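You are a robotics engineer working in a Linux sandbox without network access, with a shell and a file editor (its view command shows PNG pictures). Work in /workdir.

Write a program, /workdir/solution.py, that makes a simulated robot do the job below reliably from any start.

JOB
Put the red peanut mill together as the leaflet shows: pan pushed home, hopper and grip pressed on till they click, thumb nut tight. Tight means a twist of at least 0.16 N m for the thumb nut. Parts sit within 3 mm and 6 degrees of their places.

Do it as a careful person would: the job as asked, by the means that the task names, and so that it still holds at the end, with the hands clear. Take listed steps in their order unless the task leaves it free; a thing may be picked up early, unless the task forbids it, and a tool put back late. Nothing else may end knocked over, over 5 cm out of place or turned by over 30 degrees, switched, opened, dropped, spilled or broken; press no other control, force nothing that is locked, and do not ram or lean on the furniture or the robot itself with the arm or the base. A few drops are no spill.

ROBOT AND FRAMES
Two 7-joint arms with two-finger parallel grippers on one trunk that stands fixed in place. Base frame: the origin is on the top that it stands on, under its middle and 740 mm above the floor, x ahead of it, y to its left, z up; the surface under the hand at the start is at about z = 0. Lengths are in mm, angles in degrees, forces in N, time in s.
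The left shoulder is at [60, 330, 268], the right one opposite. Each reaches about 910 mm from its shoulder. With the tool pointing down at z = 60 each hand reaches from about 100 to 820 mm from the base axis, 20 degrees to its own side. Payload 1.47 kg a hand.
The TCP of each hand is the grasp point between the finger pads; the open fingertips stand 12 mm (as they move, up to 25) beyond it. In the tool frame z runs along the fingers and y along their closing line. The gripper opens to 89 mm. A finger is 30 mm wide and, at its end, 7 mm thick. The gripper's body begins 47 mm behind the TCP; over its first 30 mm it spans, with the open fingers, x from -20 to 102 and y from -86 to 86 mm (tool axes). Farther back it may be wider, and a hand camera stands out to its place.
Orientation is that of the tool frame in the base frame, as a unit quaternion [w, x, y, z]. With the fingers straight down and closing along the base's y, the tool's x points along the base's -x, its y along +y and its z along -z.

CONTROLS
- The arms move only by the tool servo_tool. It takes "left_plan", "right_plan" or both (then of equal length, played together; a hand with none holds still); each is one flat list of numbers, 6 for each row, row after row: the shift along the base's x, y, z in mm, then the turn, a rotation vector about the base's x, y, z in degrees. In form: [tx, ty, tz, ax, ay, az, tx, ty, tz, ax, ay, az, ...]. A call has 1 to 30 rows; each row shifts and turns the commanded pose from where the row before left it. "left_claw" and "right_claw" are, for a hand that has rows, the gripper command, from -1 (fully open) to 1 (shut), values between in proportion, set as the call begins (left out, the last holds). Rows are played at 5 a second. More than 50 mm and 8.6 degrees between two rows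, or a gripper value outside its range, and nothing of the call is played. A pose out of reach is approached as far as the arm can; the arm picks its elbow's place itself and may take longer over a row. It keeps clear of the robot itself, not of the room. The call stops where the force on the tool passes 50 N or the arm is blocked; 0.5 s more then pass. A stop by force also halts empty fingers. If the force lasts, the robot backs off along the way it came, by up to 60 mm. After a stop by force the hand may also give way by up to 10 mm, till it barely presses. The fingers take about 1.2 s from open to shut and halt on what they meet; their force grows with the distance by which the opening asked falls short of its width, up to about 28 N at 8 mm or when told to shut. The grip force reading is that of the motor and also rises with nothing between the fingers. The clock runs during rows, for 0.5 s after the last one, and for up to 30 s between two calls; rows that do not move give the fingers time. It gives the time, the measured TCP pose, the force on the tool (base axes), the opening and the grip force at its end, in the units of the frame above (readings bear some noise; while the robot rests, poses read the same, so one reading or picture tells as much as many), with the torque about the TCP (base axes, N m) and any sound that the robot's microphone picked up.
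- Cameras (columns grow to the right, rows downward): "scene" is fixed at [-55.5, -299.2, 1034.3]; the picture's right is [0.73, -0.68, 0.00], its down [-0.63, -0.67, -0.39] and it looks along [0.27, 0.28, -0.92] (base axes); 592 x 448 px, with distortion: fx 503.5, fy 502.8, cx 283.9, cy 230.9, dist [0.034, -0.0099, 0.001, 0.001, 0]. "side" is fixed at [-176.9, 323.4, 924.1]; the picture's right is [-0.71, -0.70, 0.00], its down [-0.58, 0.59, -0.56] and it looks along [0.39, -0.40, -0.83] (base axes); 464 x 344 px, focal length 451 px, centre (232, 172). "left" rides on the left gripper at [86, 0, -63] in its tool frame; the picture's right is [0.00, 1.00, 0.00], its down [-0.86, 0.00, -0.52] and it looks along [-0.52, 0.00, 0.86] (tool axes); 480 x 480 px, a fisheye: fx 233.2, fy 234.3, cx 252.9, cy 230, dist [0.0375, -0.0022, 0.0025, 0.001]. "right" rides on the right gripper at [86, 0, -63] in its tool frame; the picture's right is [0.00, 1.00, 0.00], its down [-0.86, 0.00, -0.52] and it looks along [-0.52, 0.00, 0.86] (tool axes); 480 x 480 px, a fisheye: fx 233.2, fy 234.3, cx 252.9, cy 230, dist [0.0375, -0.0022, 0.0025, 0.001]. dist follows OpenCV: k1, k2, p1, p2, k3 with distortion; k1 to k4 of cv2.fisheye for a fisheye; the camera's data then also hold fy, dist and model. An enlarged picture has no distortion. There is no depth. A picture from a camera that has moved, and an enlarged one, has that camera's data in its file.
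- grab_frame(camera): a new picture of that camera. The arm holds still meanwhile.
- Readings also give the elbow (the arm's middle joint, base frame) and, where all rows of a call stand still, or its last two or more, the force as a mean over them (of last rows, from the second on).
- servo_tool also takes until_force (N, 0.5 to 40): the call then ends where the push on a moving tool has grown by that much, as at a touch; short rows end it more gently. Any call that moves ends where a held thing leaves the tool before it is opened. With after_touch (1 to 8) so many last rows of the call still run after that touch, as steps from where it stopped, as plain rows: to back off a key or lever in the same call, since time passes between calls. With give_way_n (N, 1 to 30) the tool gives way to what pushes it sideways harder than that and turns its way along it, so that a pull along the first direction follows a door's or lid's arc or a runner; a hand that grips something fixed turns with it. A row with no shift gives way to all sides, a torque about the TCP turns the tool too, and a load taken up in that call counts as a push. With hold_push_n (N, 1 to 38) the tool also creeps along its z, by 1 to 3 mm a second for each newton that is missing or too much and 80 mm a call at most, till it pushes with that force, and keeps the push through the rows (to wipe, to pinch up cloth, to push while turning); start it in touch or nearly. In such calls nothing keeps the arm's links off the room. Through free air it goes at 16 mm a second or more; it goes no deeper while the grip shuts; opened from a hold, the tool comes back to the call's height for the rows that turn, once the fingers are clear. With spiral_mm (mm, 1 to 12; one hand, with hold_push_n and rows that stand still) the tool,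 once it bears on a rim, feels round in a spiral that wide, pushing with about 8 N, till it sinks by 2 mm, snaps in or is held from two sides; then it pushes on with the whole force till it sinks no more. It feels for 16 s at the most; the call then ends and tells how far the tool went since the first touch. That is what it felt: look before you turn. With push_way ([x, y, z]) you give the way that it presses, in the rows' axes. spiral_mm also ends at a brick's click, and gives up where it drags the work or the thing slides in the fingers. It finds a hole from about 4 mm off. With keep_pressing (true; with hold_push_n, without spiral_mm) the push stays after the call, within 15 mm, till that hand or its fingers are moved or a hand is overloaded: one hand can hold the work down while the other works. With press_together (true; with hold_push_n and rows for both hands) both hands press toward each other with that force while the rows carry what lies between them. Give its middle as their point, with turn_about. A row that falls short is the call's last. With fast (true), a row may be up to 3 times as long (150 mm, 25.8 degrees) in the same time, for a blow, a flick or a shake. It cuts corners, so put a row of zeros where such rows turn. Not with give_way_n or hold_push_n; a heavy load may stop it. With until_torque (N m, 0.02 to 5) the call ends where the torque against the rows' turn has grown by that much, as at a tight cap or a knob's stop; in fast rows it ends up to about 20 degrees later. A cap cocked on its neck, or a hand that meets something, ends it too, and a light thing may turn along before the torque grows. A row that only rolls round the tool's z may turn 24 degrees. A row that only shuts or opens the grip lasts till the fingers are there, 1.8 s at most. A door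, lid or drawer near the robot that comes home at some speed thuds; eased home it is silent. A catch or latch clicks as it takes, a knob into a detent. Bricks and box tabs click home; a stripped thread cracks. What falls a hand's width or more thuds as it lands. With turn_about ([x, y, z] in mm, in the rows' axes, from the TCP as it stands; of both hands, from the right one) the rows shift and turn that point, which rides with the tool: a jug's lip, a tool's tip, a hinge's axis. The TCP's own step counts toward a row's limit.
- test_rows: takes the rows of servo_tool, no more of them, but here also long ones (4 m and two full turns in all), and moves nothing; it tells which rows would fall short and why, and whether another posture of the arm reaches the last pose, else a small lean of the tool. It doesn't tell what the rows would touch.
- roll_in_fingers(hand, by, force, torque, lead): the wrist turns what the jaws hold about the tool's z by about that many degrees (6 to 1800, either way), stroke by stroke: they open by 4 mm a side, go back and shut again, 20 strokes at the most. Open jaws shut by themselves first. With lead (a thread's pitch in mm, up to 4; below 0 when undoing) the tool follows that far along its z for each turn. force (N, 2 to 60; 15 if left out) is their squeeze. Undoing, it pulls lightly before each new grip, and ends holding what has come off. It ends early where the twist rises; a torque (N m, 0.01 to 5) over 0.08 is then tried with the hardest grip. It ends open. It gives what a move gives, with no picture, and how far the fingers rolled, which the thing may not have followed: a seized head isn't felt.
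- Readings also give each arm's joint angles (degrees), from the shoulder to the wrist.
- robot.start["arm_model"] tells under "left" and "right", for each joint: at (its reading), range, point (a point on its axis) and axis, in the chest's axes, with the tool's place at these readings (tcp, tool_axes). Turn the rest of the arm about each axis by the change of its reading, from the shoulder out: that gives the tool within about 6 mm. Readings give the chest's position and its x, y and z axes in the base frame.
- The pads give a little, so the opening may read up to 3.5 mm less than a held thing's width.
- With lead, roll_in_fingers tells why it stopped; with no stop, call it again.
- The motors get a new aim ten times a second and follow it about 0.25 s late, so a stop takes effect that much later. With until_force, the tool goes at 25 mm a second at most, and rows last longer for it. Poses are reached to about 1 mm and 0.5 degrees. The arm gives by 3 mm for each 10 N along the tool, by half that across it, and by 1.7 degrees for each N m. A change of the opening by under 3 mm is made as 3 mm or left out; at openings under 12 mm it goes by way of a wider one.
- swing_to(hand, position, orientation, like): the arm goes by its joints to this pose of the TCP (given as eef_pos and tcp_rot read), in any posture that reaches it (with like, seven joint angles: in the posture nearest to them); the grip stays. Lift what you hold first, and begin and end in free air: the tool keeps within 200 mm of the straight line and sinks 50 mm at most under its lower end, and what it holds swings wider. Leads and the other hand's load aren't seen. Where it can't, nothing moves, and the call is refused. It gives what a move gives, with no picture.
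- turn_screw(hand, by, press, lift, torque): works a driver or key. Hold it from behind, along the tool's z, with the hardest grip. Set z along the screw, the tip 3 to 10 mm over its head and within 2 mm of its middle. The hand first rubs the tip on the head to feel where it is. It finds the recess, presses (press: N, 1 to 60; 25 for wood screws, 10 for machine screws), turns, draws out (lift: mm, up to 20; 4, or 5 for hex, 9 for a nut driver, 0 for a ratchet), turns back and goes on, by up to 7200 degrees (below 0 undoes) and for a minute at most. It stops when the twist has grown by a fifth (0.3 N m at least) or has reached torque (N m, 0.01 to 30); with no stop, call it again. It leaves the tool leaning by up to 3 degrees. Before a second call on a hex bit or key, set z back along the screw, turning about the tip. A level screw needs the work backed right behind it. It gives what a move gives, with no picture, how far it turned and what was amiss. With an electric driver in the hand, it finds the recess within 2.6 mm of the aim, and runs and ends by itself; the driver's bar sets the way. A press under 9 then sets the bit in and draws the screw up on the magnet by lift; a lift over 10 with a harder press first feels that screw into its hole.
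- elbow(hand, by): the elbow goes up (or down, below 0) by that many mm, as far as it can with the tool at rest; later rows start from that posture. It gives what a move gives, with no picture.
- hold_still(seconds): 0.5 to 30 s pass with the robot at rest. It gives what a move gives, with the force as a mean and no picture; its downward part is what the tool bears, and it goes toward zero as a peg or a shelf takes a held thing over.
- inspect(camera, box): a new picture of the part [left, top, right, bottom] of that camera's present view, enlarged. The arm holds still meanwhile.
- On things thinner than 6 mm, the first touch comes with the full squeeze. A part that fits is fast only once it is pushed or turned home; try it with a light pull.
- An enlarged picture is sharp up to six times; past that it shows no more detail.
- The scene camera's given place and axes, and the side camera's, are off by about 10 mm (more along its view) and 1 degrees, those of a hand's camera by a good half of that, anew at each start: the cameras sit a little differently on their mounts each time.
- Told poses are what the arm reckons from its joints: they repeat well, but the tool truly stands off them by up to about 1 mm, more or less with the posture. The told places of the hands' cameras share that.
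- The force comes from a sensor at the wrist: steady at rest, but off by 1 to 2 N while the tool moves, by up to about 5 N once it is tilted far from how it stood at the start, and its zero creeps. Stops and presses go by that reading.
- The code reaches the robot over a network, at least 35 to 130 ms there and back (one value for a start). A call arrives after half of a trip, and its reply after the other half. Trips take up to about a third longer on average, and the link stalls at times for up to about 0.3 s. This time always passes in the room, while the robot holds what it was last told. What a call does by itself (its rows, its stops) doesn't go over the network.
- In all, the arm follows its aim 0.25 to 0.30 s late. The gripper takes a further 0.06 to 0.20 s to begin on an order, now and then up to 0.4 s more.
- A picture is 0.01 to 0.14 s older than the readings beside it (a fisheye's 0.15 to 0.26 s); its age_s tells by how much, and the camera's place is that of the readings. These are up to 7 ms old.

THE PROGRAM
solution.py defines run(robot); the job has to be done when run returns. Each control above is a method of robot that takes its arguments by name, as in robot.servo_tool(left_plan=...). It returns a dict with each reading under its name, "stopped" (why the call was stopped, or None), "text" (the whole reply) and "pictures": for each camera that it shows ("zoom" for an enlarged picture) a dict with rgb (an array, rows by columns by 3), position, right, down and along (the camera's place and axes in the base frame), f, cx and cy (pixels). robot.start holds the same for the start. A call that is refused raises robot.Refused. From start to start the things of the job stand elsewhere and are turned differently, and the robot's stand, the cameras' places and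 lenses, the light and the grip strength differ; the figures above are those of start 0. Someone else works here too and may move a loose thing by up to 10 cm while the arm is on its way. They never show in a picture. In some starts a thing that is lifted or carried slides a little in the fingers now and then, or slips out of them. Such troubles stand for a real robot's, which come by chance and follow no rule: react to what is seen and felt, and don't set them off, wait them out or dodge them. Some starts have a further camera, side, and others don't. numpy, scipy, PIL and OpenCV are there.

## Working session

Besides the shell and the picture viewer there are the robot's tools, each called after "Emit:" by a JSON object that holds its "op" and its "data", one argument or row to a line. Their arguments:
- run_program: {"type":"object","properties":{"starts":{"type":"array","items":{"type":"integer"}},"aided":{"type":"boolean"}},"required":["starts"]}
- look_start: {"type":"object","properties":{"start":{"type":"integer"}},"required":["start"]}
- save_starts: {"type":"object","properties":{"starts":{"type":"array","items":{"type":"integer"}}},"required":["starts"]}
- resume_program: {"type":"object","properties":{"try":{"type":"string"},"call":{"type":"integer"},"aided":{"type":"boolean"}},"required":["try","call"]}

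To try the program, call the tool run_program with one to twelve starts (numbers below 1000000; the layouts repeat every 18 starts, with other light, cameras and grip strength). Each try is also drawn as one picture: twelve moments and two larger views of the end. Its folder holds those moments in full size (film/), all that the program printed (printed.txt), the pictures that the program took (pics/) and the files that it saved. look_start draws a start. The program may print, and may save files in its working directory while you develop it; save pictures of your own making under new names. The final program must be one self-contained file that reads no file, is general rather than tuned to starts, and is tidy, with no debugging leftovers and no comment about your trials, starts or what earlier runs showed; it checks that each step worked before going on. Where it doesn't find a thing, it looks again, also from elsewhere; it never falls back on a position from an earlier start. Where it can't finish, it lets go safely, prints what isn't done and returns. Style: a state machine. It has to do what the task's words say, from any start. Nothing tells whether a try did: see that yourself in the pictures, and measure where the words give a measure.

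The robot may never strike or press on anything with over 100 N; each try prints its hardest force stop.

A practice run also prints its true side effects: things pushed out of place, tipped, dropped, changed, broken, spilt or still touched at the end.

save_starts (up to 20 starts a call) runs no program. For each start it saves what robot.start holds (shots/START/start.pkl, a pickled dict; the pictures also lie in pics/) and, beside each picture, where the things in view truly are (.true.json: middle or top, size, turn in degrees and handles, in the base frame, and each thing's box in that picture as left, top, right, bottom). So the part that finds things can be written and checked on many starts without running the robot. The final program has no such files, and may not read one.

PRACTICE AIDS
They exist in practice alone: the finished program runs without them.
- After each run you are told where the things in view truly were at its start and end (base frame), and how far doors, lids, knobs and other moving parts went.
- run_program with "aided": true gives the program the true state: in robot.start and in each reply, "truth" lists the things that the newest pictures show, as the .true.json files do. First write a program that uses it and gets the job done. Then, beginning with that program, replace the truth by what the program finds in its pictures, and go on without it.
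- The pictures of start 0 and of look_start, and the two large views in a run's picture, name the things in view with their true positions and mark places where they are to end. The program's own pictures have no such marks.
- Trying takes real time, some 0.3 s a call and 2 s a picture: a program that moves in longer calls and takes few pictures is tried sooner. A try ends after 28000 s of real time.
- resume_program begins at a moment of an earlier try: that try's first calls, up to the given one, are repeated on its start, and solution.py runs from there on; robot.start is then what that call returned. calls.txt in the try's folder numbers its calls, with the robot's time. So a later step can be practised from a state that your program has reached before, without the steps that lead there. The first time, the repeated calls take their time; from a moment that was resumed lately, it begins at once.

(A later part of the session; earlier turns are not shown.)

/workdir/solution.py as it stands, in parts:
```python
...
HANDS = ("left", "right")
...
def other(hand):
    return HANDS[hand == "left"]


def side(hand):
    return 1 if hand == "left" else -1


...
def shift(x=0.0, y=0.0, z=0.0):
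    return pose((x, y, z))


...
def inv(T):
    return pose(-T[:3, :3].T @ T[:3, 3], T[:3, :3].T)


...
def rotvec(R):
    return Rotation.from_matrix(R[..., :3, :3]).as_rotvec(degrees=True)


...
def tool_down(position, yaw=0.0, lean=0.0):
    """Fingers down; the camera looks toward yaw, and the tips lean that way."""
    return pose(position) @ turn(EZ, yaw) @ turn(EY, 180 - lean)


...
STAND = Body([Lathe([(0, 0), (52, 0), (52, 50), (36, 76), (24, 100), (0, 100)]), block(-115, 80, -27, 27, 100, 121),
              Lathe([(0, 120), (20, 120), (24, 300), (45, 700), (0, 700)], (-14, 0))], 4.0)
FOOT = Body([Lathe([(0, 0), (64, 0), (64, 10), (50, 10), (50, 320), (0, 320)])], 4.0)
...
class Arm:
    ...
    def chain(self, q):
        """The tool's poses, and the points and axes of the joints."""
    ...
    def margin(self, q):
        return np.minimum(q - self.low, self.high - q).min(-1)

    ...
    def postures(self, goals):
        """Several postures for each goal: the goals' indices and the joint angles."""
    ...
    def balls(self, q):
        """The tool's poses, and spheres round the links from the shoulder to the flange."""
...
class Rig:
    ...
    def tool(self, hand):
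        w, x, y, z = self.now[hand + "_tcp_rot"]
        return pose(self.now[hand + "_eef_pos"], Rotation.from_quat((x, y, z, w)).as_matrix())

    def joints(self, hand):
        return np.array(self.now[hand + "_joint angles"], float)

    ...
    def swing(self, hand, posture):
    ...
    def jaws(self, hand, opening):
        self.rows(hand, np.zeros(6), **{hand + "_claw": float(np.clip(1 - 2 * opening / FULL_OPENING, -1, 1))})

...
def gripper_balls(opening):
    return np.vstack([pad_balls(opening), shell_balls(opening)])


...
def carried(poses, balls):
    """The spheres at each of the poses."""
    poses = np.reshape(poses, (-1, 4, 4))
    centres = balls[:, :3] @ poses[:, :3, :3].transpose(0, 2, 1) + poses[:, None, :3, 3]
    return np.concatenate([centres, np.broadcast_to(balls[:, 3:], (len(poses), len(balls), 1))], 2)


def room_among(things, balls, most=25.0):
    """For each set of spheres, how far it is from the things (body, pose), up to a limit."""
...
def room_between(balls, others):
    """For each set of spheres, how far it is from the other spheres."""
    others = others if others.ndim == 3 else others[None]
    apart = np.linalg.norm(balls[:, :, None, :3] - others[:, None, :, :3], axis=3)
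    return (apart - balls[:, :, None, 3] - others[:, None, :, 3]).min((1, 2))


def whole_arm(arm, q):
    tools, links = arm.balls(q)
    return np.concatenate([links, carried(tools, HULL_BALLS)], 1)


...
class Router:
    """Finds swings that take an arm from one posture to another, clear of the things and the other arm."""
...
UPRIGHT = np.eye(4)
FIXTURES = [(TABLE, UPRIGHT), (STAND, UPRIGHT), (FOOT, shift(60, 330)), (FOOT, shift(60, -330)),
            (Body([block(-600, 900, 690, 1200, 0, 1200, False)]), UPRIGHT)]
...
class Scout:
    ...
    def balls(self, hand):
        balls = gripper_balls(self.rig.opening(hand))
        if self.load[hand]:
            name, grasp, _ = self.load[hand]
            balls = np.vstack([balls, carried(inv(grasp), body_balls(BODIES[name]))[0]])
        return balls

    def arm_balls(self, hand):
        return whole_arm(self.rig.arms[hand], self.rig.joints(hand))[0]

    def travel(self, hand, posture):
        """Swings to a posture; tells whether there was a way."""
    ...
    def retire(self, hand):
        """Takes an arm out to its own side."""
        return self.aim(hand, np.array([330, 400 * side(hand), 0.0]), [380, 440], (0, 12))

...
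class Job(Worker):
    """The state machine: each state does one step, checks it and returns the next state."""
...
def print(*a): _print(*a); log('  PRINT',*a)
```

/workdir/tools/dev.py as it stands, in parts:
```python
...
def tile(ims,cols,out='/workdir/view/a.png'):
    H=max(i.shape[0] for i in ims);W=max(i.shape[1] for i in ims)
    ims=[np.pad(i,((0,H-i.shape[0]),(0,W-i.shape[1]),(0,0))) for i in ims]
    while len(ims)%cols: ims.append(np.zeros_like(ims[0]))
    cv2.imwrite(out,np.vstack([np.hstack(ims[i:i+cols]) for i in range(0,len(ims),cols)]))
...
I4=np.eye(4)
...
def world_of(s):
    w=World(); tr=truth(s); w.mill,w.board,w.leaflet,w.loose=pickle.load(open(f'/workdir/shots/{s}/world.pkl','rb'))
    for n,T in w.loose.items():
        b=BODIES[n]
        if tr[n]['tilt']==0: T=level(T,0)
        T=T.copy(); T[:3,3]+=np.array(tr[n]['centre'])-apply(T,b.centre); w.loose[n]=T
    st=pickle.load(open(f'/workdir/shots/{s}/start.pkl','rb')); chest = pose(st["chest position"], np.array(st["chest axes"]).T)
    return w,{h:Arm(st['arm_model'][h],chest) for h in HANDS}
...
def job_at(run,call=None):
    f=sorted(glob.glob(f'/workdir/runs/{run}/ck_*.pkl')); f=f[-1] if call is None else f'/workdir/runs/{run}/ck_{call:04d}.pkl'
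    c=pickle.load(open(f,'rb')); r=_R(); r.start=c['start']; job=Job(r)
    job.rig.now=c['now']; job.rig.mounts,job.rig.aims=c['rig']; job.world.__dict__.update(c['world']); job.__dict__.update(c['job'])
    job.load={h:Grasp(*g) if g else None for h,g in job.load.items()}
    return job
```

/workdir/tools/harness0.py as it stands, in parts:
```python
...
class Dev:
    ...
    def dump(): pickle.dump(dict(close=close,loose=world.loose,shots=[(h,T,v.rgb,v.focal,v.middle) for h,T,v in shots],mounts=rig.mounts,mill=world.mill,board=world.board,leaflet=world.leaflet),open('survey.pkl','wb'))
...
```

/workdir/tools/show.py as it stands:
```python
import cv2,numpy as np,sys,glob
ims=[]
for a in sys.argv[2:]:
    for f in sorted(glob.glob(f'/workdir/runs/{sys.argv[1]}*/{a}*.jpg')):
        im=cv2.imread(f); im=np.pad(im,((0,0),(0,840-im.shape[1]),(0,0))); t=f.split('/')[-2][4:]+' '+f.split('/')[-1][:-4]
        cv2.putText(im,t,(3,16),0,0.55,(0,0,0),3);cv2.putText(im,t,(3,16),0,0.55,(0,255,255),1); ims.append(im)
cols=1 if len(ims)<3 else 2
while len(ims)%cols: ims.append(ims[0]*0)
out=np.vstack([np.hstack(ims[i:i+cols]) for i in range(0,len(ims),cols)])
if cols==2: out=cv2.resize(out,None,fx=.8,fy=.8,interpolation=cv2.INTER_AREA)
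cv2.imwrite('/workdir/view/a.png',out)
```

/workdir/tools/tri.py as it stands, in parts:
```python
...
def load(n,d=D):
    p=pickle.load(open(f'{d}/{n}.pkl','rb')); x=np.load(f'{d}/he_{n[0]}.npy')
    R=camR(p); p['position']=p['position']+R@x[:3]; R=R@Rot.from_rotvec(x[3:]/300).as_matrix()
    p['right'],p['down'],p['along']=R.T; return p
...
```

```bash
cd /workdir; ls runs/028_start30 | grep -v -E "^[0-9]{4}_|^ck_" ; sed -n '125,132p' runs/028_start30/calls.txt | cut -c1-400; grep -h -E "REFUSED|POSTURE OFF" runs/0*/log.txt | sed 's/swing_to it found no way there; nothing moved//' | sort | uniq -c | sort -rn | cut -c1-150 | head -90
```

```text
calls.txt
film
film.png
log.txt
pics
printed.txt
solution.py
125 194.8 s swing_to
126 196.5 s swing_to
127 200.1 s swing_to
128 202.3 s swing_to
129 204.4 s swing_to
130 206.7 s swing_to
131 208.2 s swing_to
132 210.4 s swing_to
     10    REFUSED  [ 85.  30.  -6.  95.   0.  35. 101.]
      5    REFUSED  [ 74.  21.   2. 104.  33.  59.  74.]
      4    REFUSED  [77. 36. -1. 77. 15. 82. 91.]
      4    REFUSED  [ 89.   9.  -4. 122.  -6.  35. 105.]
      4    REFUSED  [ 89.   8.  -4. 123.  -7.  34. 106.]
      4    REFUSED  [ 85.   9.  -2. 123.  20.  33.  83.]
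      4    REFUSED  [  73.   21.    3.  104.   32.   58. -106.]
      3    REFUSED  [  66.   15.    6.  118.   58.   53. -137.]
      2    REFUSED  [77. 35. -2. 79. 15. 81. 91.]
      2    REFUSED  [77. 34. -2. 79. 15. 80. 91.]
      2    REFUSED  [ 88.   9.  -4. 122.  -6.  35. -75.]
      2    REFUSED  [ 88.   9.  -4. 122.  -6.  35. -74.]
      2    REFUSED  [ 86.  29.  -7.  96.  -1.  34. 102.]
      2    REFUSED  [ 85.  30.  -6.  95.   0.  35. 102.]
      2    REFUSED  [ 85.  30.  -6.  95.   0.  34. 101.]
      2    REFUSED  [ 85.   8.  -2. 124.  20.  32.  83.]
      2    REFUSED  [ 85.   8.  -2. 124.  20.  31.  83.]
      2    REFUSED  [ 80.   9.   4. 123.  19.  33. -96.]
      2    REFUSED  [ 74.  20.   2. 105.  33.  58.  74.]
      2    REFUSED  [ 74.  20.   1. 106.  33.  57.  73.]
      2    REFUSED  [  73.   20.    3.  106.   33.   57. -106.]
      2    REFUSED  [  67.   14.    5.  119.   59.   52. -139.]
      2    REFUSED  [  67.   14.    5.  119.   59.   52. -138.]
      2    REFUSED  [  66.   15.    6.  118.   58.   52. -137.]
      1    REFUSED  [77. 36. -1. 77. 15. 83. 91.]
      1    REFUSED  [77. 36. -1. 76. 15. 83. 91.]
      1    REFUSED  [75. 39. -0. 75. 16. 58. 76.]
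      1    REFUSED  [137. -27.  24.  98. -33. 138. -64.]
      1    REFUSED  [ 89.   9.  -4. 122.  -6.  36. 105.]
      1    REFUSED  [ 89.   9.  -4. 121.  -6.  36. 105.]
      1    REFUSED  [ 88.   8.  -4. 124.  -8.  34. -73.]
      1    REFUSED  [ 88.   8.  -4. 123.  -8.  34. -73.]
      1    REFUSED  [ 88.   8.  -4. 123.  -7.  34. -74.]
      1    REFUSED  [ 85.  30.  -7.  95.  -1.  34. 102.]
      1    REFUSED  [ 85.  21.  -3. 100.  -1.  60. -81.]
      1    REFUSED  [ 85.  20.  -3. 101.  -1.  60. -81.]
      1    REFUSED  [ 85.  19.  -3. 102.  -1.  58. -81.]
      1    REFUSED  [ 85.   9.  -2. 123.  20.  34.  83.]
      1    REFUSED  [ 85.   9.  -2. 122.  19.  34.  83.]
      1    REFUSED  [ 83.  -0.   2. 125.   0.  56.  -2.]
      1    REFUSED  [ 81.   9.   3. 123.  19.  33. -97.]
      1    REFUSED  [ 81.   9.   3. 122.  18.  34. -96.]
      1    REFUSED  [ 80.   9.   3. 123.  19.  33. -96.]
      1    REFUSED  [ 79.   9.   4. 123.  18.  33. -96.]
      1    REFUSED  [ 79.   8.   5. 124.  18.  32. -96.]
      1    REFUSED  [ 76.   8.   8. 124.  18.  32. -96.]
      1    REFUSED  [ 76.   8.   8. 124.  18.  31. -96.]
      1    REFUSED  [ 75.   8.   9. 124.  18.  31. -96.]
      1    REFUSED  [ 74.  21.   2. 103.  32.  59.  75.]
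      1    REFUSED  [  73.   21.    3.  104.   32.   59. -105.]
      1    REFUSED  [  73.   20.    3.  105.   33.   58. -106.]
      1    REFUSED  [  73.   20.    3.  105.   32.   57. -106.]
      1    REFUSED  [  72.   21.    4.  103.   32.   59. -105.]
      1    REFUSED  [  66.   15.    6.  118.   57.   53. -136.]
      1    REFUSED  [  65.   44.    6.   70.   27.   65. -114.]
      1    POSTURE OFF 79 [ 31.   3. -12. 122. -13.  71. -35.] [18.5, 3.2, 1.0, 121.8, -14.0, 71.4, -33.9]
      1    POSTURE OFF 79 [ 31.   3. -12. 122. -13.  71. -35.] [17.6, 3.3, 2.1, 121.6, -14.0, 71.4, -33.7]
      1    POSTURE OFF 77 [ 30.   3. -12. 125. -14.  69. -36.] [16.4, 2.4, 1.0, 125.2, -14.9, 68.4, -35.2]
      1    POSTURE OFF 737 [ 59.  -1.  -8. 119.   3.  61.  87.] [40.9, -0.4, 10.2, 119.2, 3.8, 61.3, 87.0]
      1    POSTURE OFF 672 [ 59.  -1.  -8. 119.   3.  61.  88.] [41.7, -0.5, 9.5, 119.2, 3.7, 61.1, 87.5]
      1    POSTURE OFF 613 [  37.  -59.  -21.  105.    0.   90. -118.] [5.8, -49.6, -17.8, 104.1, 21.9, 95.0, -138.7]
      1    POSTURE OFF 607 [ 59.  -1.  -8. 119.   3.  61.  88.] [42.6, -0.5, 8.7, 119.2, 3.2, 61.1, 87.9]
      1    POSTURE OFF 575 [ 73.   2.  -6. 116.   0.  62.  -5.] [57.6, 2.4, 9.5, 115.8, -0.3, 61.9, -4.5]
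      1    POSTURE OFF 540 [ 59.  -1.  -8. 119.   2.  61.  89.] [43.7, -0.7, 8.0, 119.5, 2.6, 60.9, 88.7]
      1    POSTURE OFF 490 [ 60.  -0.  -7. 119.  -0.  61. 106.] [46.7, -0.4, 6.2, 119.0, 0.0, 61.5, 105.5]
      1    POSTURE OFF 476 [ 60.  -0.  -8. 119.   2.  61.  90.] [44.8, -0.6, 7.2, 119.4, 1.6, 61.0, 89.5]
      1    POSTURE OFF 474 [73. 14. -6. 99.  0. 82. -4.] [64.2, 25.7, -3.1, 85.0, -7.4, 68.7, -46.5]
      1    POSTURE OFF 441 [ -1.  -1. -14. 129.  21.  68.  37.] [11.4, -1.1, -26.2, 129.5, 20.7, 67.7, 37.1]
      1    POSTURE OFF 430 [ 60.  -0.  -7. 119.  -0.  61.  90.] [44.8, -0.6, 8.0, 119.2, 0.1, 61.3, 89.8]
      1    POSTURE OFF 417 [ 34.   1. -11. 125.  -3.  85.  -6.] [19.5, 0.7, 3.5, 125.3, -3.5, 84.9, -5.6]
      1    POSTURE OFF 413 [ 60.  -1.  -8. 119.   1.  61.  91.] [46.0, -0.6, 6.4, 119.3, 1.0, 61.3, 90.7]
      1    POSTURE OFF 410 [ 34.  -1. -11. 127.  -4.  83.  -6.] [19.5, -0.9, 3.5, 127.3, -3.6, 83.3, -5.6]
      1    POSTURE OFF 384 [ 60.  -0.  -7. 119.  -0.  61.  91.] [47.4, -0.3, 5.5, 118.9, -0.2, 61.3, 90.6]
      1    POSTURE OFF 371 [ 66.  -1.  -7. 120.  -0.  61.  18.] [51.6, -1.3, 7.0, 119.7, 0.2, 61.6, 17.9]
      1    POSTURE OFF 318 [ 32. -52. -18.  96.  -4.  99. -90.] [-0.3, -44.9, -13.7, 95.5, 16.2, 101.4, -110.0]
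      1    POSTURE OFF 306 [ 32. -75.   9. 126.   2. 123. -40.] [57.8, -71.5, 7.0, 125.7, -2.5, 123.4, -17.0]
      1    POSTURE OFF 275 [ 60.  -2.  -7. 112.  -0.  70.  -7.] [46.5, -2.4, 6.3, 111.9, 0.5, 70.5, -7.5]
      1    POSTURE OFF 266 [ 34. -70.   6. 121.   8. 123. -34.] [61.0, -67.9, 3.3, 121.8, 2.1, 121.4, -11.5]
      1    POSTURE OFF 251 [ 61.  -2.  -7. 112.  -0.  70.  -6.] [46.4, -2.3, 6.3, 111.8, 0.2, 70.6, -6.9]
      1    POSTURE OFF 223 [ 60.  -2.  -7. 112.  -0.  70.  -7.] [44.7, -2.5, 8.0, 112.1, 0.5, 70.2, -6.9]
      1    POSTURE OFF 202 [ 29. -55. -21.  99.   1. 104. -86.] [-1.1, -46.1, -17.3, 97.9, 18.1, 108.4, -105.9]
      1    POSTURE OFF 197 [ 29. -55. -20.  99.   1. 104. -86.] [-1.2, -46.8, -17.2, 98.4, 18.1, 108.1, -105.6]
      1    POSTURE OFF 194 [ 83.  -2.  -6. 132. -18.  92. -20.] [69.0, -2.2, 7.5, 132.1, -17.9, 91.4, -19.9]
      1    POSTURE OFF 194 [ 82.  -2.  -6. 132. -18.  92. -20.] [70.2, -2.0, 6.3, 131.9, -18.2, 91.7, -20.3]
      1    POSTURE OFF 173 [ 88.   0.  -5. 130. -28.  87. -30.] [73.1, 0.1, 9.3, 130.3, -27.9, 86.7, -30.2]
      1    POSTURE OFF 127 [ 92. -87.  -5. 134. -21.  53.  34.] [37.5, -52.2, -16.1, 104.3, -133.8, -70.1, 156.3]
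```

```bash
cd /workdir; cat > tools/exp_self.py <<'EOF'

import pickle
def run(robot):
    job=Job(robot); rig=job.rig; w=job.world
    w.mill,w.board,w.leaflet,w.loose=pickle.load(open('/workdir/shots/0/world.pkl','rb'))
    rng=np.random.default_rng(SEED); out=[]
    for h in HANDS+HANDS[:1]: job.retire(h)
    rig.jaws('left',45); rig.jaws('right',45)
    things=[t for t in w.things() if t[0] not in (STAND,FOOT)]
    for group,hand,N in GROUPS:
        arm=rig.arms[hand]; sd=side(hand); home=rig.joints(hand)
        lo,hi={'other':((90,-400,40),(300,-60,330)),'stand':((60,-200,40),(260,200,400)),'own':((60,130,40),(300,500,330)),'back':((100,-100,200),(450,450,520))}[group]
        M=2500
        P=rng.uniform(lo,hi,(M,3))*(1,sd,1)
        goals=np.array([tool_down(p,rng.uniform(0,360),rng.uniform(-70,70)) for p in P])
        idx,q=arm.postures(goals)
        b=whole_arm(arm,q); T=arm.chain(q)[0]
        o=room_between(b,job.arm_balls(other(hand))); o=np.minimum(o,room_among([(FOOT,shift(60,-330*sd))],b,200))
        st=room_among([(STAND,UPRIGHT)],b,200); own=np.minimum(room_among([(FOOT,shift(60,330*sd))],b[:,7:],200),room_between(b[:,8:],b[:,:3]))
        g=carried(T,gripper_balls(45))
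        safe=(room_among(things,b[:,3:11])>20)&(room_among(things,g)>20)&(room_among(FIXTURES,g)>8)&(arm.margin(q)>5)
        sel={'other':(o>-15)&(o<75)&(st>60)&(own>60),'stand':(st>3)&(st<80)&(o>90)&(own>50),'own':(own>-10)&(own<50)&(o>90)&(st>80),'back':(q[:,1]<-45)&(own>30)&(o>90)&(st>60)}[group]&safe
        cand=np.flatnonzero(sel); rng.shuffle(cand); n=0
        for i in cand:
            # a posture a little farther out first
            router=Router(arm,things+FIXTURES,job.balls(hand),job.arm_balls(other(hand)))
            route=router.route(rig.joints(hand),q[i])
            if route is None: continue
            res='ok'; k=0
            for k,stop in enumerate(route):
                before=rig.joints(hand)
                try: rig.swing(hand,stop); out.append((group,hand,before,stop,rig.joints(hand),rig.joints(other(hand)),k==len(route)-1))
                except Refusal as e: out.append((group,hand,before,stop,None,rig.joints(other(hand)),k==len(route)-1)); res='ref'; break
                except Trouble as e: print('trouble',e); break
                if np.abs(rig.joints(hand)-stop).max()>25: break
            if res=='ref' and sum(r[4] is None for r in out)%9==1:
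                here=rig.tool(hand); G=arm.chain(stop)[0][0]
                try: print(group,robot.test_rows(**{hand+'_plan':np.r_[G[:3,3]-here[:3,3],rotvec(G@inv(here))].tolist()})['text'][:400])
                except robot.Refused as e: print('ref',e)
            n+=1
            if np.abs(rig.joints(hand)-home).max()>5 and n%3==0: job.travel(hand,home)
            if n>=N: break
        job.travel(hand,home)
        print(group,hand,len(cand),n)
        pickle.dump(out,open('self.pkl','wb'))
SEED=0
GROUPS=[('other','left',90),('stand','left',70),('own','left',70),('back','left',50)]
EOF
cat src/*.py tools/exp_self.py > solution.py
```

```text
(no output)
```

Emit:
{"op": "run_program", "data": {
  "starts": [0]
}}

```text
start 0: the program ran to its end; ended at 1693 s after 761 calls; force stops 0; side effects: none; picture: runs/029_start0/film.png
truly, at the start (base frame, mm): peanut mill middle [244.0, -20.0, 90.0], turned -91.0 degrees; catch pan middle [140.0, 167.0, 23.0], turned -60.0 degrees; ring burr middle [91.0, -144.0, 12.0], turned -47.0 degrees; auger middle [250.0, -306.0, 54.0], turned 122.0 degrees; hopper cover middle [378.0, 222.0, 17.0], turned 101.0 degrees; crank middle [363.0, -169.0, 29.0], turned -107.0 degrees; hopper middle [229.0, 263.0, 36.0], turned -175.0 degrees; thumb nut middle [380.0, 114.0, 16.0], turned 69.0 degrees; crank grip middle [356.0, -417.0, 14.0], turned -99.0 degrees; mill leaflet middle [558.0, -130.0, 133.0], turned -89.0 degrees; mill board middle [294.0, -21.0, 12.0], turned -91.0 degrees
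truly, at the end (base frame, mm): peanut mill middle [244.0, -20.0, 90.0], turned -91.0 degrees; catch pan middle [140.0, 167.0, 23.0], turned -60.0 degrees; ring burr middle [91.0, -144.0, 12.0], turned -47.0 degrees; auger middle [250.0, -306.0, 54.0], turned 122.0 degrees; hopper cover middle [378.0, 222.0, 17.0], turned 101.0 degrees; crank middle [363.0, -169.0, 29.0], turned -107.0 degrees; hopper middle [229.0, 263.0, 36.0], turned -175.0 degrees; thumb nut middle [380.0, 114.0, 16.0], turned 69.0 degrees; crank grip middle [356.0, -417.0, 14.0], turned -99.0 degrees; mill leaflet middle [558.0, -130.0, 133.0], turned -89.0 degrees
other left hand would fall short: row 1 (row 1: the arm would meet the other arm; short by 50.0 mm and 0.0 degrees; no clear posture reaches the last pose from here; it does with the tool turned by [12.0, 0.0, -9.0] degrees about the base axes)
other left 760 90
stand left 2051 70
own left 1618 70
back left 1962 50
```

```bash
cd /workdir; cat > /tmp/t3.py <<'EOF'
exec(open('/workdir/tools/dev.py').read())
w,arms=world_of(0); out=pickle.load(open('/workdir/runs/029_start0/self.pkl','rb'))
from collections import Counter
print(Counter((r[0],r[4] is None) for r in out))
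def rooms(hand,q,oq):
    arm=arms[hand]; sd=side(hand); b=whole_arm(arm,q); ob=whole_arm(arms[other(hand)],oq)[0]
    f=room_among([(FOOT,shift(60,-330*sd))],b,200); o=room_between(b,ob)
    st=room_among([(STAND,UPRIGHT)],b,200); own=np.minimum(room_among([(FOOT,shift(60,330*sd))],b[:,7:],200),room_between(b[:,8:],b[:,:3]))
    return np.c_[f,o,st,own]
for g,h,before,stop,got,oq,last in out:
    off=None if got is None else np.abs(got-stop).max()
    if got is None or off>20:
        print(g,'REF' if got is None else f'off {off:.0f}',stop.round().astype(int).tolist(),'' if got is None else got.round().astype(int).tolist(),rooms(h,stop,oq)[0].round(),rooms(h,np.linspace(before,stop,20),oq).min(0).round(),arms[h].chain(stop)[0][0,:3,3].round())
for g,c in (('other',0),('other',1),('stand',2),('own',3)):
    print(g,np.sort([rooms(h,stop,oq)[0,c] for gg,h,before,stop,got,oq,last in out if gg==g and got is not None and np.abs(got-stop).max()<20])[:30].round())
EOF
python3 /tmp/t3.py
```

```text
Counter({('other', False): 221, ('stand', False): 137, ('own', False): 116, ('back', False): 69, ('other', True): 3, ('own', True): 2, ('stand', True): 1, ('back', True): 1})
other REF [69, 18, 0, 95, 36, 84, 60]  [ 22.   9.  89. 200.] [ 20.   9.  89. 200.] [ 112. -189.  251.]
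other REF [32, -59, 3, 109, 15, 125, -7]  [200. 457. 124. 146.] [200. 457. 124. 146.] [ 86. 222. 510.]
other REF [30, -57, 4, 107, 17, 127, -47]  [200. 426.  99. 149.] [200. 426.  99. 149.] [ 83. 218. 513.]
stand off 26 [70, -60, -26, 101, 33, 110, -21] [44, -49, -27, 98, 47, 125, -36] [200. 500. 191. 200.] [200. 373.  53. 149.] [120. 240. 641.]
stand REF [22, -46, 13, 124, -95, 4, 29]  [200. 297.  94. 200.] [200. 297.  63. 200.] [330.  12. 684.]
own off 25 [18, -63, -50, 159, 83, 48, -104] [-5, -45, -36, 159, 93, 73, -105] [200. 500. 200.  97.] [200. 500. 200.  97.] [417. 372. 439.]
own REF [9, -67, -20, 133, 119, 39, 43]  [200. 500. 200. 200.] [200. 500. 200. 200.] [308. 400. 776.]
own REF [-33, -90, -3, 153, -23, 92, 34]  [200. 386. 114.  67.] [200. 386. 104.   2.] [123. 492. 363.]
back off 152 [-22, -99, -11, 157, 12, 74, -27] [-58, -57, -12, 139, -140, -78, 108] [200. 453. 164.  86.] [200. 453. 164.  86.] [237. 377. 423.]
back off 177 [79, -43, -28, 105, 92, 83, 7] [126, -19, -75, 65, -85, -87, -166] [200. 444. 139. 200.] [200. 444. 139. 200.] [133. 110. 839.]
back off 55 [65, -73, 12, 155, -39, 59, 60] [120, -69, -7, 150, -69, 99, 84] [200. 340.  91. 130.] [200. 340.  91. 130.] [229. 101. 438.]
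back off 150 [64, -68, -4, 132, -23, 75, -156] [0, -41, 9, 105, -156, -75, -23] [200. 426. 173. 165.] [200. 331.  68. 112.] [258. 172. 516.]
back off 176 [35, -77, 13, 155, -53, 78, 72] [33, -42, 21, 138, 123, -76, -87] [200. 464. 140. 132.] [200. 464. 140. 132.] [302. 319. 463.]
back off 29 [23, -62, -10, 137, 6, 59, -21] [-6, -59, 2, 135, 31, 67, -41] [200. 482. 200. 200.] [200. 482. 200. 152.] [359. 248. 492.]
back REF [-20, -64, -5, 86, -45, 16, 60]  [200. 456. 166. 200.] [200. 456. 166. 200.] [ -41.  347. 1028.]
other [-7. -1. -1. 10. 12. 18. 19. 19. 21. 21. 26. 28. 28. 29. 29. 29. 29. 30. 31. 32. 33. 33. 34. 34. 35. 38. 40. 41. 41. 41.]
other [-10.  -5.  -3.   0.   3.   4.   8.   9.   9.   9.  12.  12.  13.  13.  15.  16.  16.  16.  16.  16.  17.  17.  17.  17.  17.  17.  17.  18.  19.  19.]
stand [ 3.  3.  5.  5.  5.  6.  8.  8.  9.  9. 10. 10. 10. 10. 10. 12. 12. 14. 15. 18. 18. 19. 19. 19. 23. 23. 24. 24. 24. 24.]
own [-9. -8. -7. -5. -3. -3. -3. -2. -0. -0.  0.  1.  1.  1.  2.  2.  3.  4.  4.  4.  5.  6.  7.  9. 10. 11. 11. 12. 13. 14.]
```

```bash
cd /workdir; cat > /tmp/t2.py <<'EOF'
exec(open('/workdir/tools/dev.py').read())
def rep(job,hand,qs):
    arm=job.rig.arms[hand]; o=job.arm_balls(other(hand)); print('other q',job.rig.joints(other(hand)),'\n',o[:4].round())
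    for q in qs:
        q=np.array(q,float); T,l=arm.balls(q); g=carried(T,gripper_balls(45))
        print(q,T[0,:3,3].round(),'stand',room_among([(STAND,I4)],l,200).round(),room_among([(STAND,I4)],g,200).round(),'foot',room_among([(FOOT,shift(60,-330*side(hand)))],l,200).round(),room_among([(FOOT,shift(60,-330*side(hand)))],g,200).round(),
          'other',room_between(l,o).round(),room_between(g,o).round(),room_between(l,o[1:]).round(),room_between(g,o[1:]).round())
rep(job_at('028_start34',250),'left',[[79,9,4,123,18,33,-96],[73,21,3,104,32,59,-105],[74,21,2,104,33,59,74],[85,9,-2,123,20,34,83],[77,36,-1,77,15,83,91],[89,9,-4,122,-6,36,105],[85,20,-3,101,-1,60,-81],[66,15,6,118,58,53,-137]])
rep(job_at('028_start26',548),'right',[[75,39,0,75,16,58,76],[85,30,-7,95,-1,34,102],[65,44,6,70,27,65,-114],[66,30,7,95,42,41,58]])
rep(job_at('028_start30',161),'left',[[83,0,2,125,0,56,-2],[81,0,1,124,0,56,-95]])
EOF
python3 /tmp/t2.py
```

```text
other q [  5.5 -39.2 -12.1 125.8  -7.4  89.9  -4.2] 
 [[  60. -330.  268.   80.]
 [  -5. -336.  348.   72.]
 [ -69. -342.  427.   68.]
 [ -84. -355.  528.   85.]]
[ 79.   9.   4. 123.  18.  33. -96.] [ 104. -213.  162.] stand [20.] [107.] foot [77.] [23.] other [72.] [13.] [106.] [60.]
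[  73.   21.    3.  104.   32.   59. -105.] [ 105. -229.  162.] stand [58.] [149.] foot [69.] [12.] other [62.] [-15.] [110.] [37.]
[ 74.  21.   2. 104.  33.  59.  74.] [ 103. -230.  162.] stand [56.] [149.] foot [68.] [11.] other [61.] [5.] [110.] [83.]
[ 85.   9.  -2. 123.  20.  34.  83.] [ 101. -210.  160.] stand [16.] [105.] foot [77.] [25.] other [72.] [15.] [106.] [85.]
[77. 36. -1. 77. 15. 83. 91.] [ 138. -236.  160.] stand [41.] [182.] foot [36.] [10.] other [33.] [-10.] [59.] [78.]
[ 89.   9.  -4. 122.  -6.  36. 105.] [ 116. -204.  160.] stand [4.] [95.] foot [63.] [26.] other [60.] [12.] [84.] [66.]
[ 85.  20.  -3. 101.  -1.  60. -81.] [ 140. -219.  168.] stand [16.] [153.] foot [28.] [8.] other [29.] [-15.] [62.] [43.]
[  66.   15.    6.  118.   58.   53. -137.] [ 100. -213.  164.] stand [81.] [120.] foot [130.] [22.] other [115.] [34.] [170.] [85.]
other q [ 15.4 -34.9  -3.7 125.1 -15.8  95.3 111.8] 
 [[ 60. 330. 268.  80.]
 [  4. 346. 352.  72.]
 [-53. 361. 436.  68.]
 [-59. 366. 538.  85.]]
[75. 39.  0. 75. 16. 58. 76.] [192. 341. 167.] stand [44.] [200.] foot [61.] [25.] other [-22.] [9.] [-22.] [18.]
[ 85.  30.  -7.  95.  -1.  34. 102.] [198. 333. 162.] stand [17.] [200.] foot [19.] [10.] other [18.] [-13.] [61.] [62.]
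[  65.   44.    6.   70.   27.   65. -114.] [209. 335. 156.] stand [73.] [200.] foot [121.] [12.] other [-29.] [-6.] [-29.] [8.]
[66. 30.  7. 95. 42. 41. 58.] [193. 327. 170.] stand [81.] [200.] foot [109.] [39.] other [34.] [33.] [34.] [33.]
other q [ 24.1 -32.3 -12.6 144.   19.4  87.7  50.6] 
 [[  60. -330.  268.   80.]
 [  10. -352.  355.   72.]
 [ -40. -375.  442.   68.]
 [ -39. -387.  543.   85.]]
[ 83.   0.   2. 125.   0.  56.  -2.] [  99. -117.  180.] stand [5.] [58.] foot [110.] [38.] other [108.] [22.] [118.] [78.]
[ 81.   0.   1. 124.   0.  56. -95.] [ 123. -121.  187.] stand [23.] [68.] foot [117.] [85.] other [96.] [63.] [96.] [63.]
```

```bash
cd /workdir; cat > /tmp/t3.py <<'EOF'
exec(open('/workdir/tools/dev.py').read())
w,arms=world_of(0); out=pickle.load(open('/workdir/runs/029_start0/self.pkl','rb'))
rows=[]
for g,h,before,stop,got,oq,last in out:
    arm=arms[h]; T,l=arm.balls(stop); gb=carried(T,gripper_balls(45)); o=whole_arm(arms[other(h)],oq)[0]; F=[(FOOT,shift(60,-330*side(h)))]; Fo=[(FOOT,shift(60,330*side(h)))]
    rows.append([g,got is None,np.array([room_among(F,gb,200)[0],room_among(F,l,200)[0],room_between(gb,o[1:])[0],room_between(l,o[1:])[0],room_among([(STAND,I4)],gb,200)[0],room_among([(STAND,I4)],l,200)[0],room_among(Fo,gb,200)[0],room_among(Fo,l[:,7:],200)[0],arm.chain(stop)[1][0,3,0]]),T[0,:3,3],0 if got is None else np.abs(got-stop).max()])
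for c,n in enumerate('grip-foot link-foot grip-arm link-arm grip-stand link-stand grip-own link-own elbowx'.split()):
    print(n,' '.join(f"{r[2][c]:.0f}{'R' if r[1] else 'o' if r[4]>20 else ''}" for r in sorted(rows,key=lambda r:r[2][c])[:(24 if c<8 else 70)]))
EOF
python3 /tmp/t3.py
```

```text
grip-foot 14 15 19 19 24 25 25 27 28 33 33 34 35 35 39R 40 41 41 41 43 43 44 46 46
link-foot 88 91 96 103 103 104 106 107 110 110 112 113 113 113 113 116 117 118 119 120 121 121 123 123
grip-arm -5 -0 -0 5 5 6 6 7 7 13 24 26 27 27 27 27 30 32 32 32 34 35 37 38
link-arm -10 12 15 15 17 17 18 18 18 20 20 23 24 25 27 28 28 31 32 33 33 36 38 39
grip-stand 17 21 21 22 23 23 23 24 25 26 26 27 28 28 28 30 31 31 31 32 32 36 36 37
link-stand 12 14 17 17 18 20 23 24 24 24 24 25 27 28 28 32 32 33 33 35 37 39 40 42
grip-own 9 10 12 14 15 20 21 22 22 23 23 23 23 24 25 25 27 27 29 30 31 31 31 31
link-own 24 50 52 53 54 58 58 58 61 62 63 63 64 66 69 69 72 75 75 75 75 76 77 80
elbowx -225 -223 -219o -216 -209 -208 -206 -198 -197 -195 -193 -187R -184 -183R -183 -180 -180 -179 -179 -178 -176 -175 -175 -175 -175 -172 -171 -170o -168R -167 -167 -163 -162 -161 -161o -153 -152 -152 -152 -152 -152 -152 -152 -151 -151 -151o -150 -148 -148 -148 -147 -145 -143 -142 -142 -142 -141 -139 -138 -138 -137 -135 -132 -132R -132 -131 -130 -130 -130 -128R
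```

```bash
cd /workdir; cat > /tmp/t3.py <<'EOF'
exec(open('/workdir/tools/dev.py').read())
w,arms=world_of(0); out=pickle.load(open('/workdir/runs/029_start0/self.pkl','rb'))
rows=[]
for g,h,before,stop,got,oq,last in out:
    arm=arms[h]; T,l=arm.balls(stop); gb=carried(T,gripper_balls(45)); o=whole_arm(arms[other(h)],oq)[0]
    rows.append([room_between(gb,o[:1])[0],room_between(whole_arm(arm,stop),o[:1])[0],-1 if got is None else np.abs(got-stop).max(),stop,T[0,:3,3],arm.chain(stop)[1][0,3],before])
for c in (0,1): print(' '.join(f"{r[c]:.0f}{'R' if r[2]<0 else ''}" for r in sorted(rows,key=lambda r:r[c])[:24]))
for lo in range(-100,-20,10):
    print(lo,[int(r[2]) for r in rows if lo<=r[3][1]<lo+10])
for r in rows:
    if r[2]<0 or r[2]>20: print(int(r[2]),r[6].round().astype(int).tolist(),'->',r[3].round().astype(int).tolist(),r[4].round(),r[5].round())
EOF
python3 /tmp/t3.py
```

```text
13 15 16 19 20 23 24 24R 25 26 27 27 28 29 32 33 33 34 35 35 37 38 39 39
-5 4 8 9 9R 12 13 13 16 17 17 19 19 20 20 21 22 22 25 25 25 25 26 28
-100 [-1, 152]
-90 [3, 1, 2, 0, 1, 1, 0, 2, 1, 1]
-80 [0, 0, 1, 0, 0, 2, 1, 2, 1, 0, 1, 54, 0, 0, 176]
-70 [25, 1, 1, 24, 1, 1, -1, 0, 0, 0, 0, 2, 0, 3, 1, 0, 0, 0, 0, 0, 3, 0, 3, 0, 2, 1, 2, 0, 0, 0, 1, 3, 0, 150, 2, 0, 28, -1, 3, 1]
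-60 [-1, -1, 0, 0, 1, 4, 0, 0, 1, 0, 2, 0, 0, 1, 0, 0, 2, 2, 0, 0, 1, 2, 0, 0, 2, 1, 1, 0, 0, 0, 1, 4, 0, 1, 4, 1, 0, 1, 0, 1, 0, 0, 0, 0, 0, 1, 0, 1, 0, 0]
-50 [1, 2, 0, 1, 1, 3, 1, 0, 4, 2, 0, 0, -1, 3, 1, 0, 2, 2, 1, 0, 5, 0, 1, 0, 1, 0, 1, 1, 2, 1, 1, 1, 1, 0, 1, 1, 0, 0, 0, 177, 0, 0, 2, 0, 0, 0, 2, 1, 0]
-40 [0, 0, 0, 0, 0, 0, 0, 1, 0, 2, 0, 0, 0, 0, 3, 0, 1, 0, 0, 0, 0, 0, 0, 0, 0, 2, 0, 0, 0, 1, 0, 0, 0, 2, 0, 0, 1, 2, 0, 0, 0, 0, 2, 0, 3, 0, 2, 1, 1, 1, 0, 2, 0, 2, 1, 1, 0, 2, 1, 0, 0, 1, 0, 1, 1, 0, 0, 2, 0, 0, 3, 1, 1, 0, 0, 1, 0, 1, 0, 1, 0, 0, 1, 1, 0, 2, 0, 5, 0]
-30 [0, 0, 0, 0, 0, 1, 1, 1, 1, 1, 2, 2, 2, 0, 1, 4, 1, 1, 0, 0, 2, 3, 1, 1, 1, 1, 2, 3, 3, 1, 3, 0, 2, 2, 0, 0, 2, 1, 1, 0, 0, 0, 0, 0, 0, 1, 1, 0, 0, 0, 2, 0]
-1 [70, 17, -2, 88, 36, 91, 64] -> [69, 18, 0, 95, 36, 84, 60] [ 112. -189.  251.] [110. 198. 531.]
-1 [11, -32, -15, 103, -6, 107, -83] -> [32, -59, 3, 109, 15, 125, -7] [ 86. 222. 510.] [-132.  447.  463.]
-1 [11, -32, -15, 103, -6, 108, -83] -> [30, -57, 4, 107, 17, 127, -47] [ 83. 218. 513.] [-128.  436.  473.]
25 [81, -35, -8, 103, 7, 127, -144] -> [70, -60, -26, 101, 33, 110, -21] [120. 240. 641.] [  1. 554. 455.]
-1 [74, -36, 6, 99, -22, 98, -131] -> [22, -46, 13, 124, -95, 4, 29] [330.  12. 684.] [-107.  386.  508.]
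24 [12, -32, -15, 104, -6, 107, -83] -> [18, -63, -50, 159, 83, 48, -104] [417. 372. 439.] [-161.  446.  431.]
-1 [10, -51, -20, 118, 72, 86, 55] -> [9, -67, -20, 133, 119, 39, 43] [308. 400. 776.] [-183.  387.  430.]
-1 [-40, -39, -23, 154, 25, 104, 45] -> [-33, -90, -3, 153, -23, 92, 34] [123. 492. 363.] [-187.  172.  319.]
152 [11, -52, -12, 107, 11, 130, 79] -> [-22, -99, -11, 157, 12, 74, -27] [237. 377. 423.] [-219.  227.  271.]
177 [74, -46, -42, 73, 41, 125, -52] -> [79, -43, -28, 105, 92, 83, 7] [133. 110. 839.] [ 54. 498. 514.]
54 [11, -40, -16, 127, -8, 92, -82] -> [65, -73, 12, 155, -39, 59, 60] [229. 101. 438.] [-61. 566. 404.]
150 [69, -49, 5, 148, -32, 82, -87] -> [64, -68, -4, 132, -23, 75, -156] [258. 172. 516.] [-50. 558. 424.]
176 [11, -40, -16, 127, -8, 92, -82] -> [35, -77, 13, 155, -53, 78, 72] [302. 319. 463.] [-170.  479.  383.]
28 [11, -40, -16, 127, -8, 92, -82] -> [23, -62, -10, 137, 6, 59, -21] [359. 248. 492.] [-151.  429.  453.]
-1 [-5, -40, -6, 68, -11, 60, 19] -> [-20, -64, -5, 86, -45, 16, 60] [ -41.  347. 1028.] [-168.  252.  443.]
```

```bash
cd /workdir; python3 -c "
import json
d=json.load(open('shots/16/pics/000_scene.true.json'))
print(d.keys())
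for t in d['things']: print(t)
" | cut -c1-420; ls runs/028_start26/*crank*
```

```text
dict_keys(['time_s', 'things'])
{'name': 'peanut mill', 'centre': [313.0, 29.0, 90.0], 'size': [124.0, 150.0, 164.0], 'yaw': -175.0, 'tilt': 0, 'foot_top_z': [8.0, 173.0], 'box': [243, 162, 321, 233]}
{'name': 'catch pan', 'centre': [283.0, 168.0, 26.0], 'size': [52.0, 105.0, 36.0], 'yaw': -92.0, 'tilt': 0, 'foot_top_z': [8.0, 44.0], 'box': [205, 193, 233, 243]}
{'name': 'ring burr', 'centre': [196.0, -105.0, 20.0], 'size': [67.0, 51.0, 24.0], 'yaw': -77.0, 'tilt': 0, 'foot_top_z': [8.0, 32.0], 'box': [337, 226, 368, 252]}
{'name': 'auger', 'centre': [126.0, -224.0, 15.0], 'size': [34.0, 34.0, 91.0], 'yaw': 106.0, 'tilt': 92, 'foot_top_z': [-8.0, 37.0], 'box': [398, 239, 430, 283]}
{'name': 'hopper cover', 'centre': [138.0, 197.0, 9.0], 'size': [59.0, 59.0, 18.0], 'yaw': -114.0, 'tilt': 0, 'foot_top_z': [0.0, 18.0], 'box': [201, 274, 230, 303]}
{'name': 'crank', 'centre': [422.0, -160.0, 25.0], 'size': [100.0, 29.0, 26.0], 'yaw': -145.0, 'tilt': 26, 'foot_top_z': [6.0, 44.0], 'box': [336, 128, 373, 160]}
{'name': 'hopper', 'centre': [322.0, 266.0, 36.0], 'size': [59.0, 59.0, 56.0], 'yaw': -98.0, 'tilt': 0, 'foot_top_z': [8.0, 64.0], 'box': [154, 190, 188, 226]}
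{'name': 'thumb nut', 'centre': [438.0, 327.0, 16.0], 'size': [27.0, 27.0, 15.0], 'yaw': -141.0, 'tilt': 0, 'foot_top_z': [8.0, 23.0], 'box': [134, 161, 148, 174]}
{'name': 'crank grip', 'centre': [403.0, -316.0, 14.0], 'size': [29.0, 29.0, 38.0], 'yaw': -129.0, 'tilt': 83, 'foot_top_z': [-8.0, 35.0], 'box': [414, 133, 432, 151]}
{'name': 'mill leaflet', 'centre': [610.0, 25.0, 133.0], 'size': [420.0, 193.0, 265.0], 'yaw': -90.0, 'tilt': 0, 'foot_top_z': [0.0, 265.0], 'box': [166, -3, 358, 136]}
{'name': 'mill board', 'centre': [335.0, 31.0, 12.0], 'size': [620.0, 280.0, 24.0], 'yaw': -92.0, 'tilt': 0, 'foot_top_z': [0.0, 24.0], 'box': [137, 123, 430, 269]}
runs/028_start26/0088_crank_examine.jpg
runs/028_start26/0088_crank_examine.pkl
runs/028_start26/0396_crank_confirm.jpg
runs/028_start26/0396_crank_confirm.pkl
runs/028_start26/0399_crank_confirm.jpg
runs/028_start26/0399_crank_confirm.pkl
runs/028_start26/0417_crank_examine.jpg
runs/028_start26/0417_crank_examine.pkl
runs/028_start26/0429_crank_examine.jpg
runs/028_start26/0429_crank_examine.pkl
runs/028_start26/0445_crank_confirm.jpg
runs/028_start26/0445_crank_confirm.pkl
runs/028_start26/0448_crank_confirm.jpg
runs/028_start26/0448_crank_confirm.pkl
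runs/028_start26/0470_crank_examine.jpg
runs/028_start26/0470_crank_examine.pkl
runs/028_start26/0481_crank_confirm.jpg
runs/028_start26/0481_crank_confirm.pkl
runs/028_start26/0484_crank_confirm.jpg
runs/028_start26/0484_crank_confirm.pkl
runs/028_start26/0494_crank_measure.jpg
runs/028_start26/0494_crank_measure.pkl
runs/028_start26/0498_crank_measure.jpg
runs/028_start26/0498_crank_measure.pkl
runs/028_start26/0526_crank_verify.jpg
runs/028_start26/0526_crank_verify.pkl
```

```bash
cd /workdir; python3 tools/show.py 028_start26 0470 0494 0526
```

```text
(no output)
```

View /workdir/view/a.png

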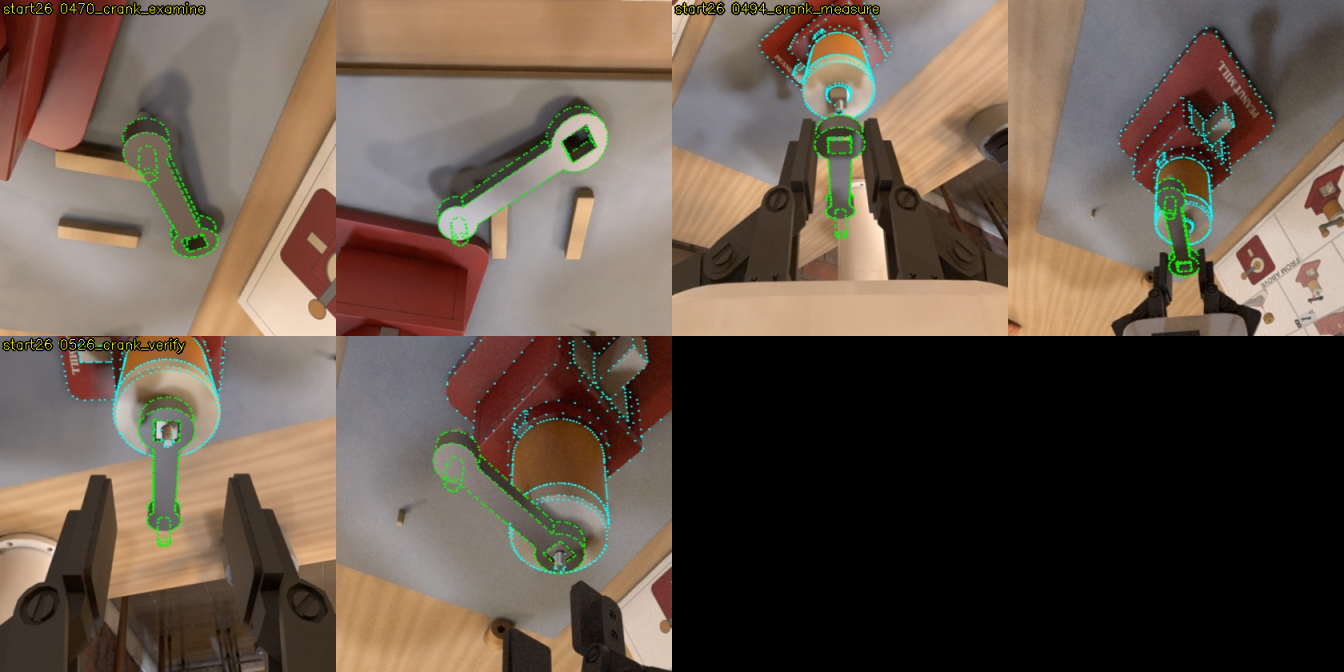

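```bash
cd /workdir; cat > /tmp/t4.py <<'EOF'
exec(open('/workdir/tools/dev.py').read())
ims=[]
for pat in ['028_start19/*hopper_examine','028_start19/*hopper_measure','028_start30/*cover_examine','028_start30/*nut_examine']:
    f=sorted(glob.glob(f'/workdir/runs/{pat}.pkl'))[-1]; d=pickle.load(open(f,'rb'))
    for png,*_ in d['views'][:2]:
        im=cv2.imdecode(png,1)[:,:,::-1]; im=(255*(im/255.)**0.7).astype(np.uint8); ims.append(cv2.resize(im,(380,380),interpolation=cv2.INTER_AREA))
tile(ims,4)
EOF
python3 /tmp/t4.py
```

```text
(no output)
```

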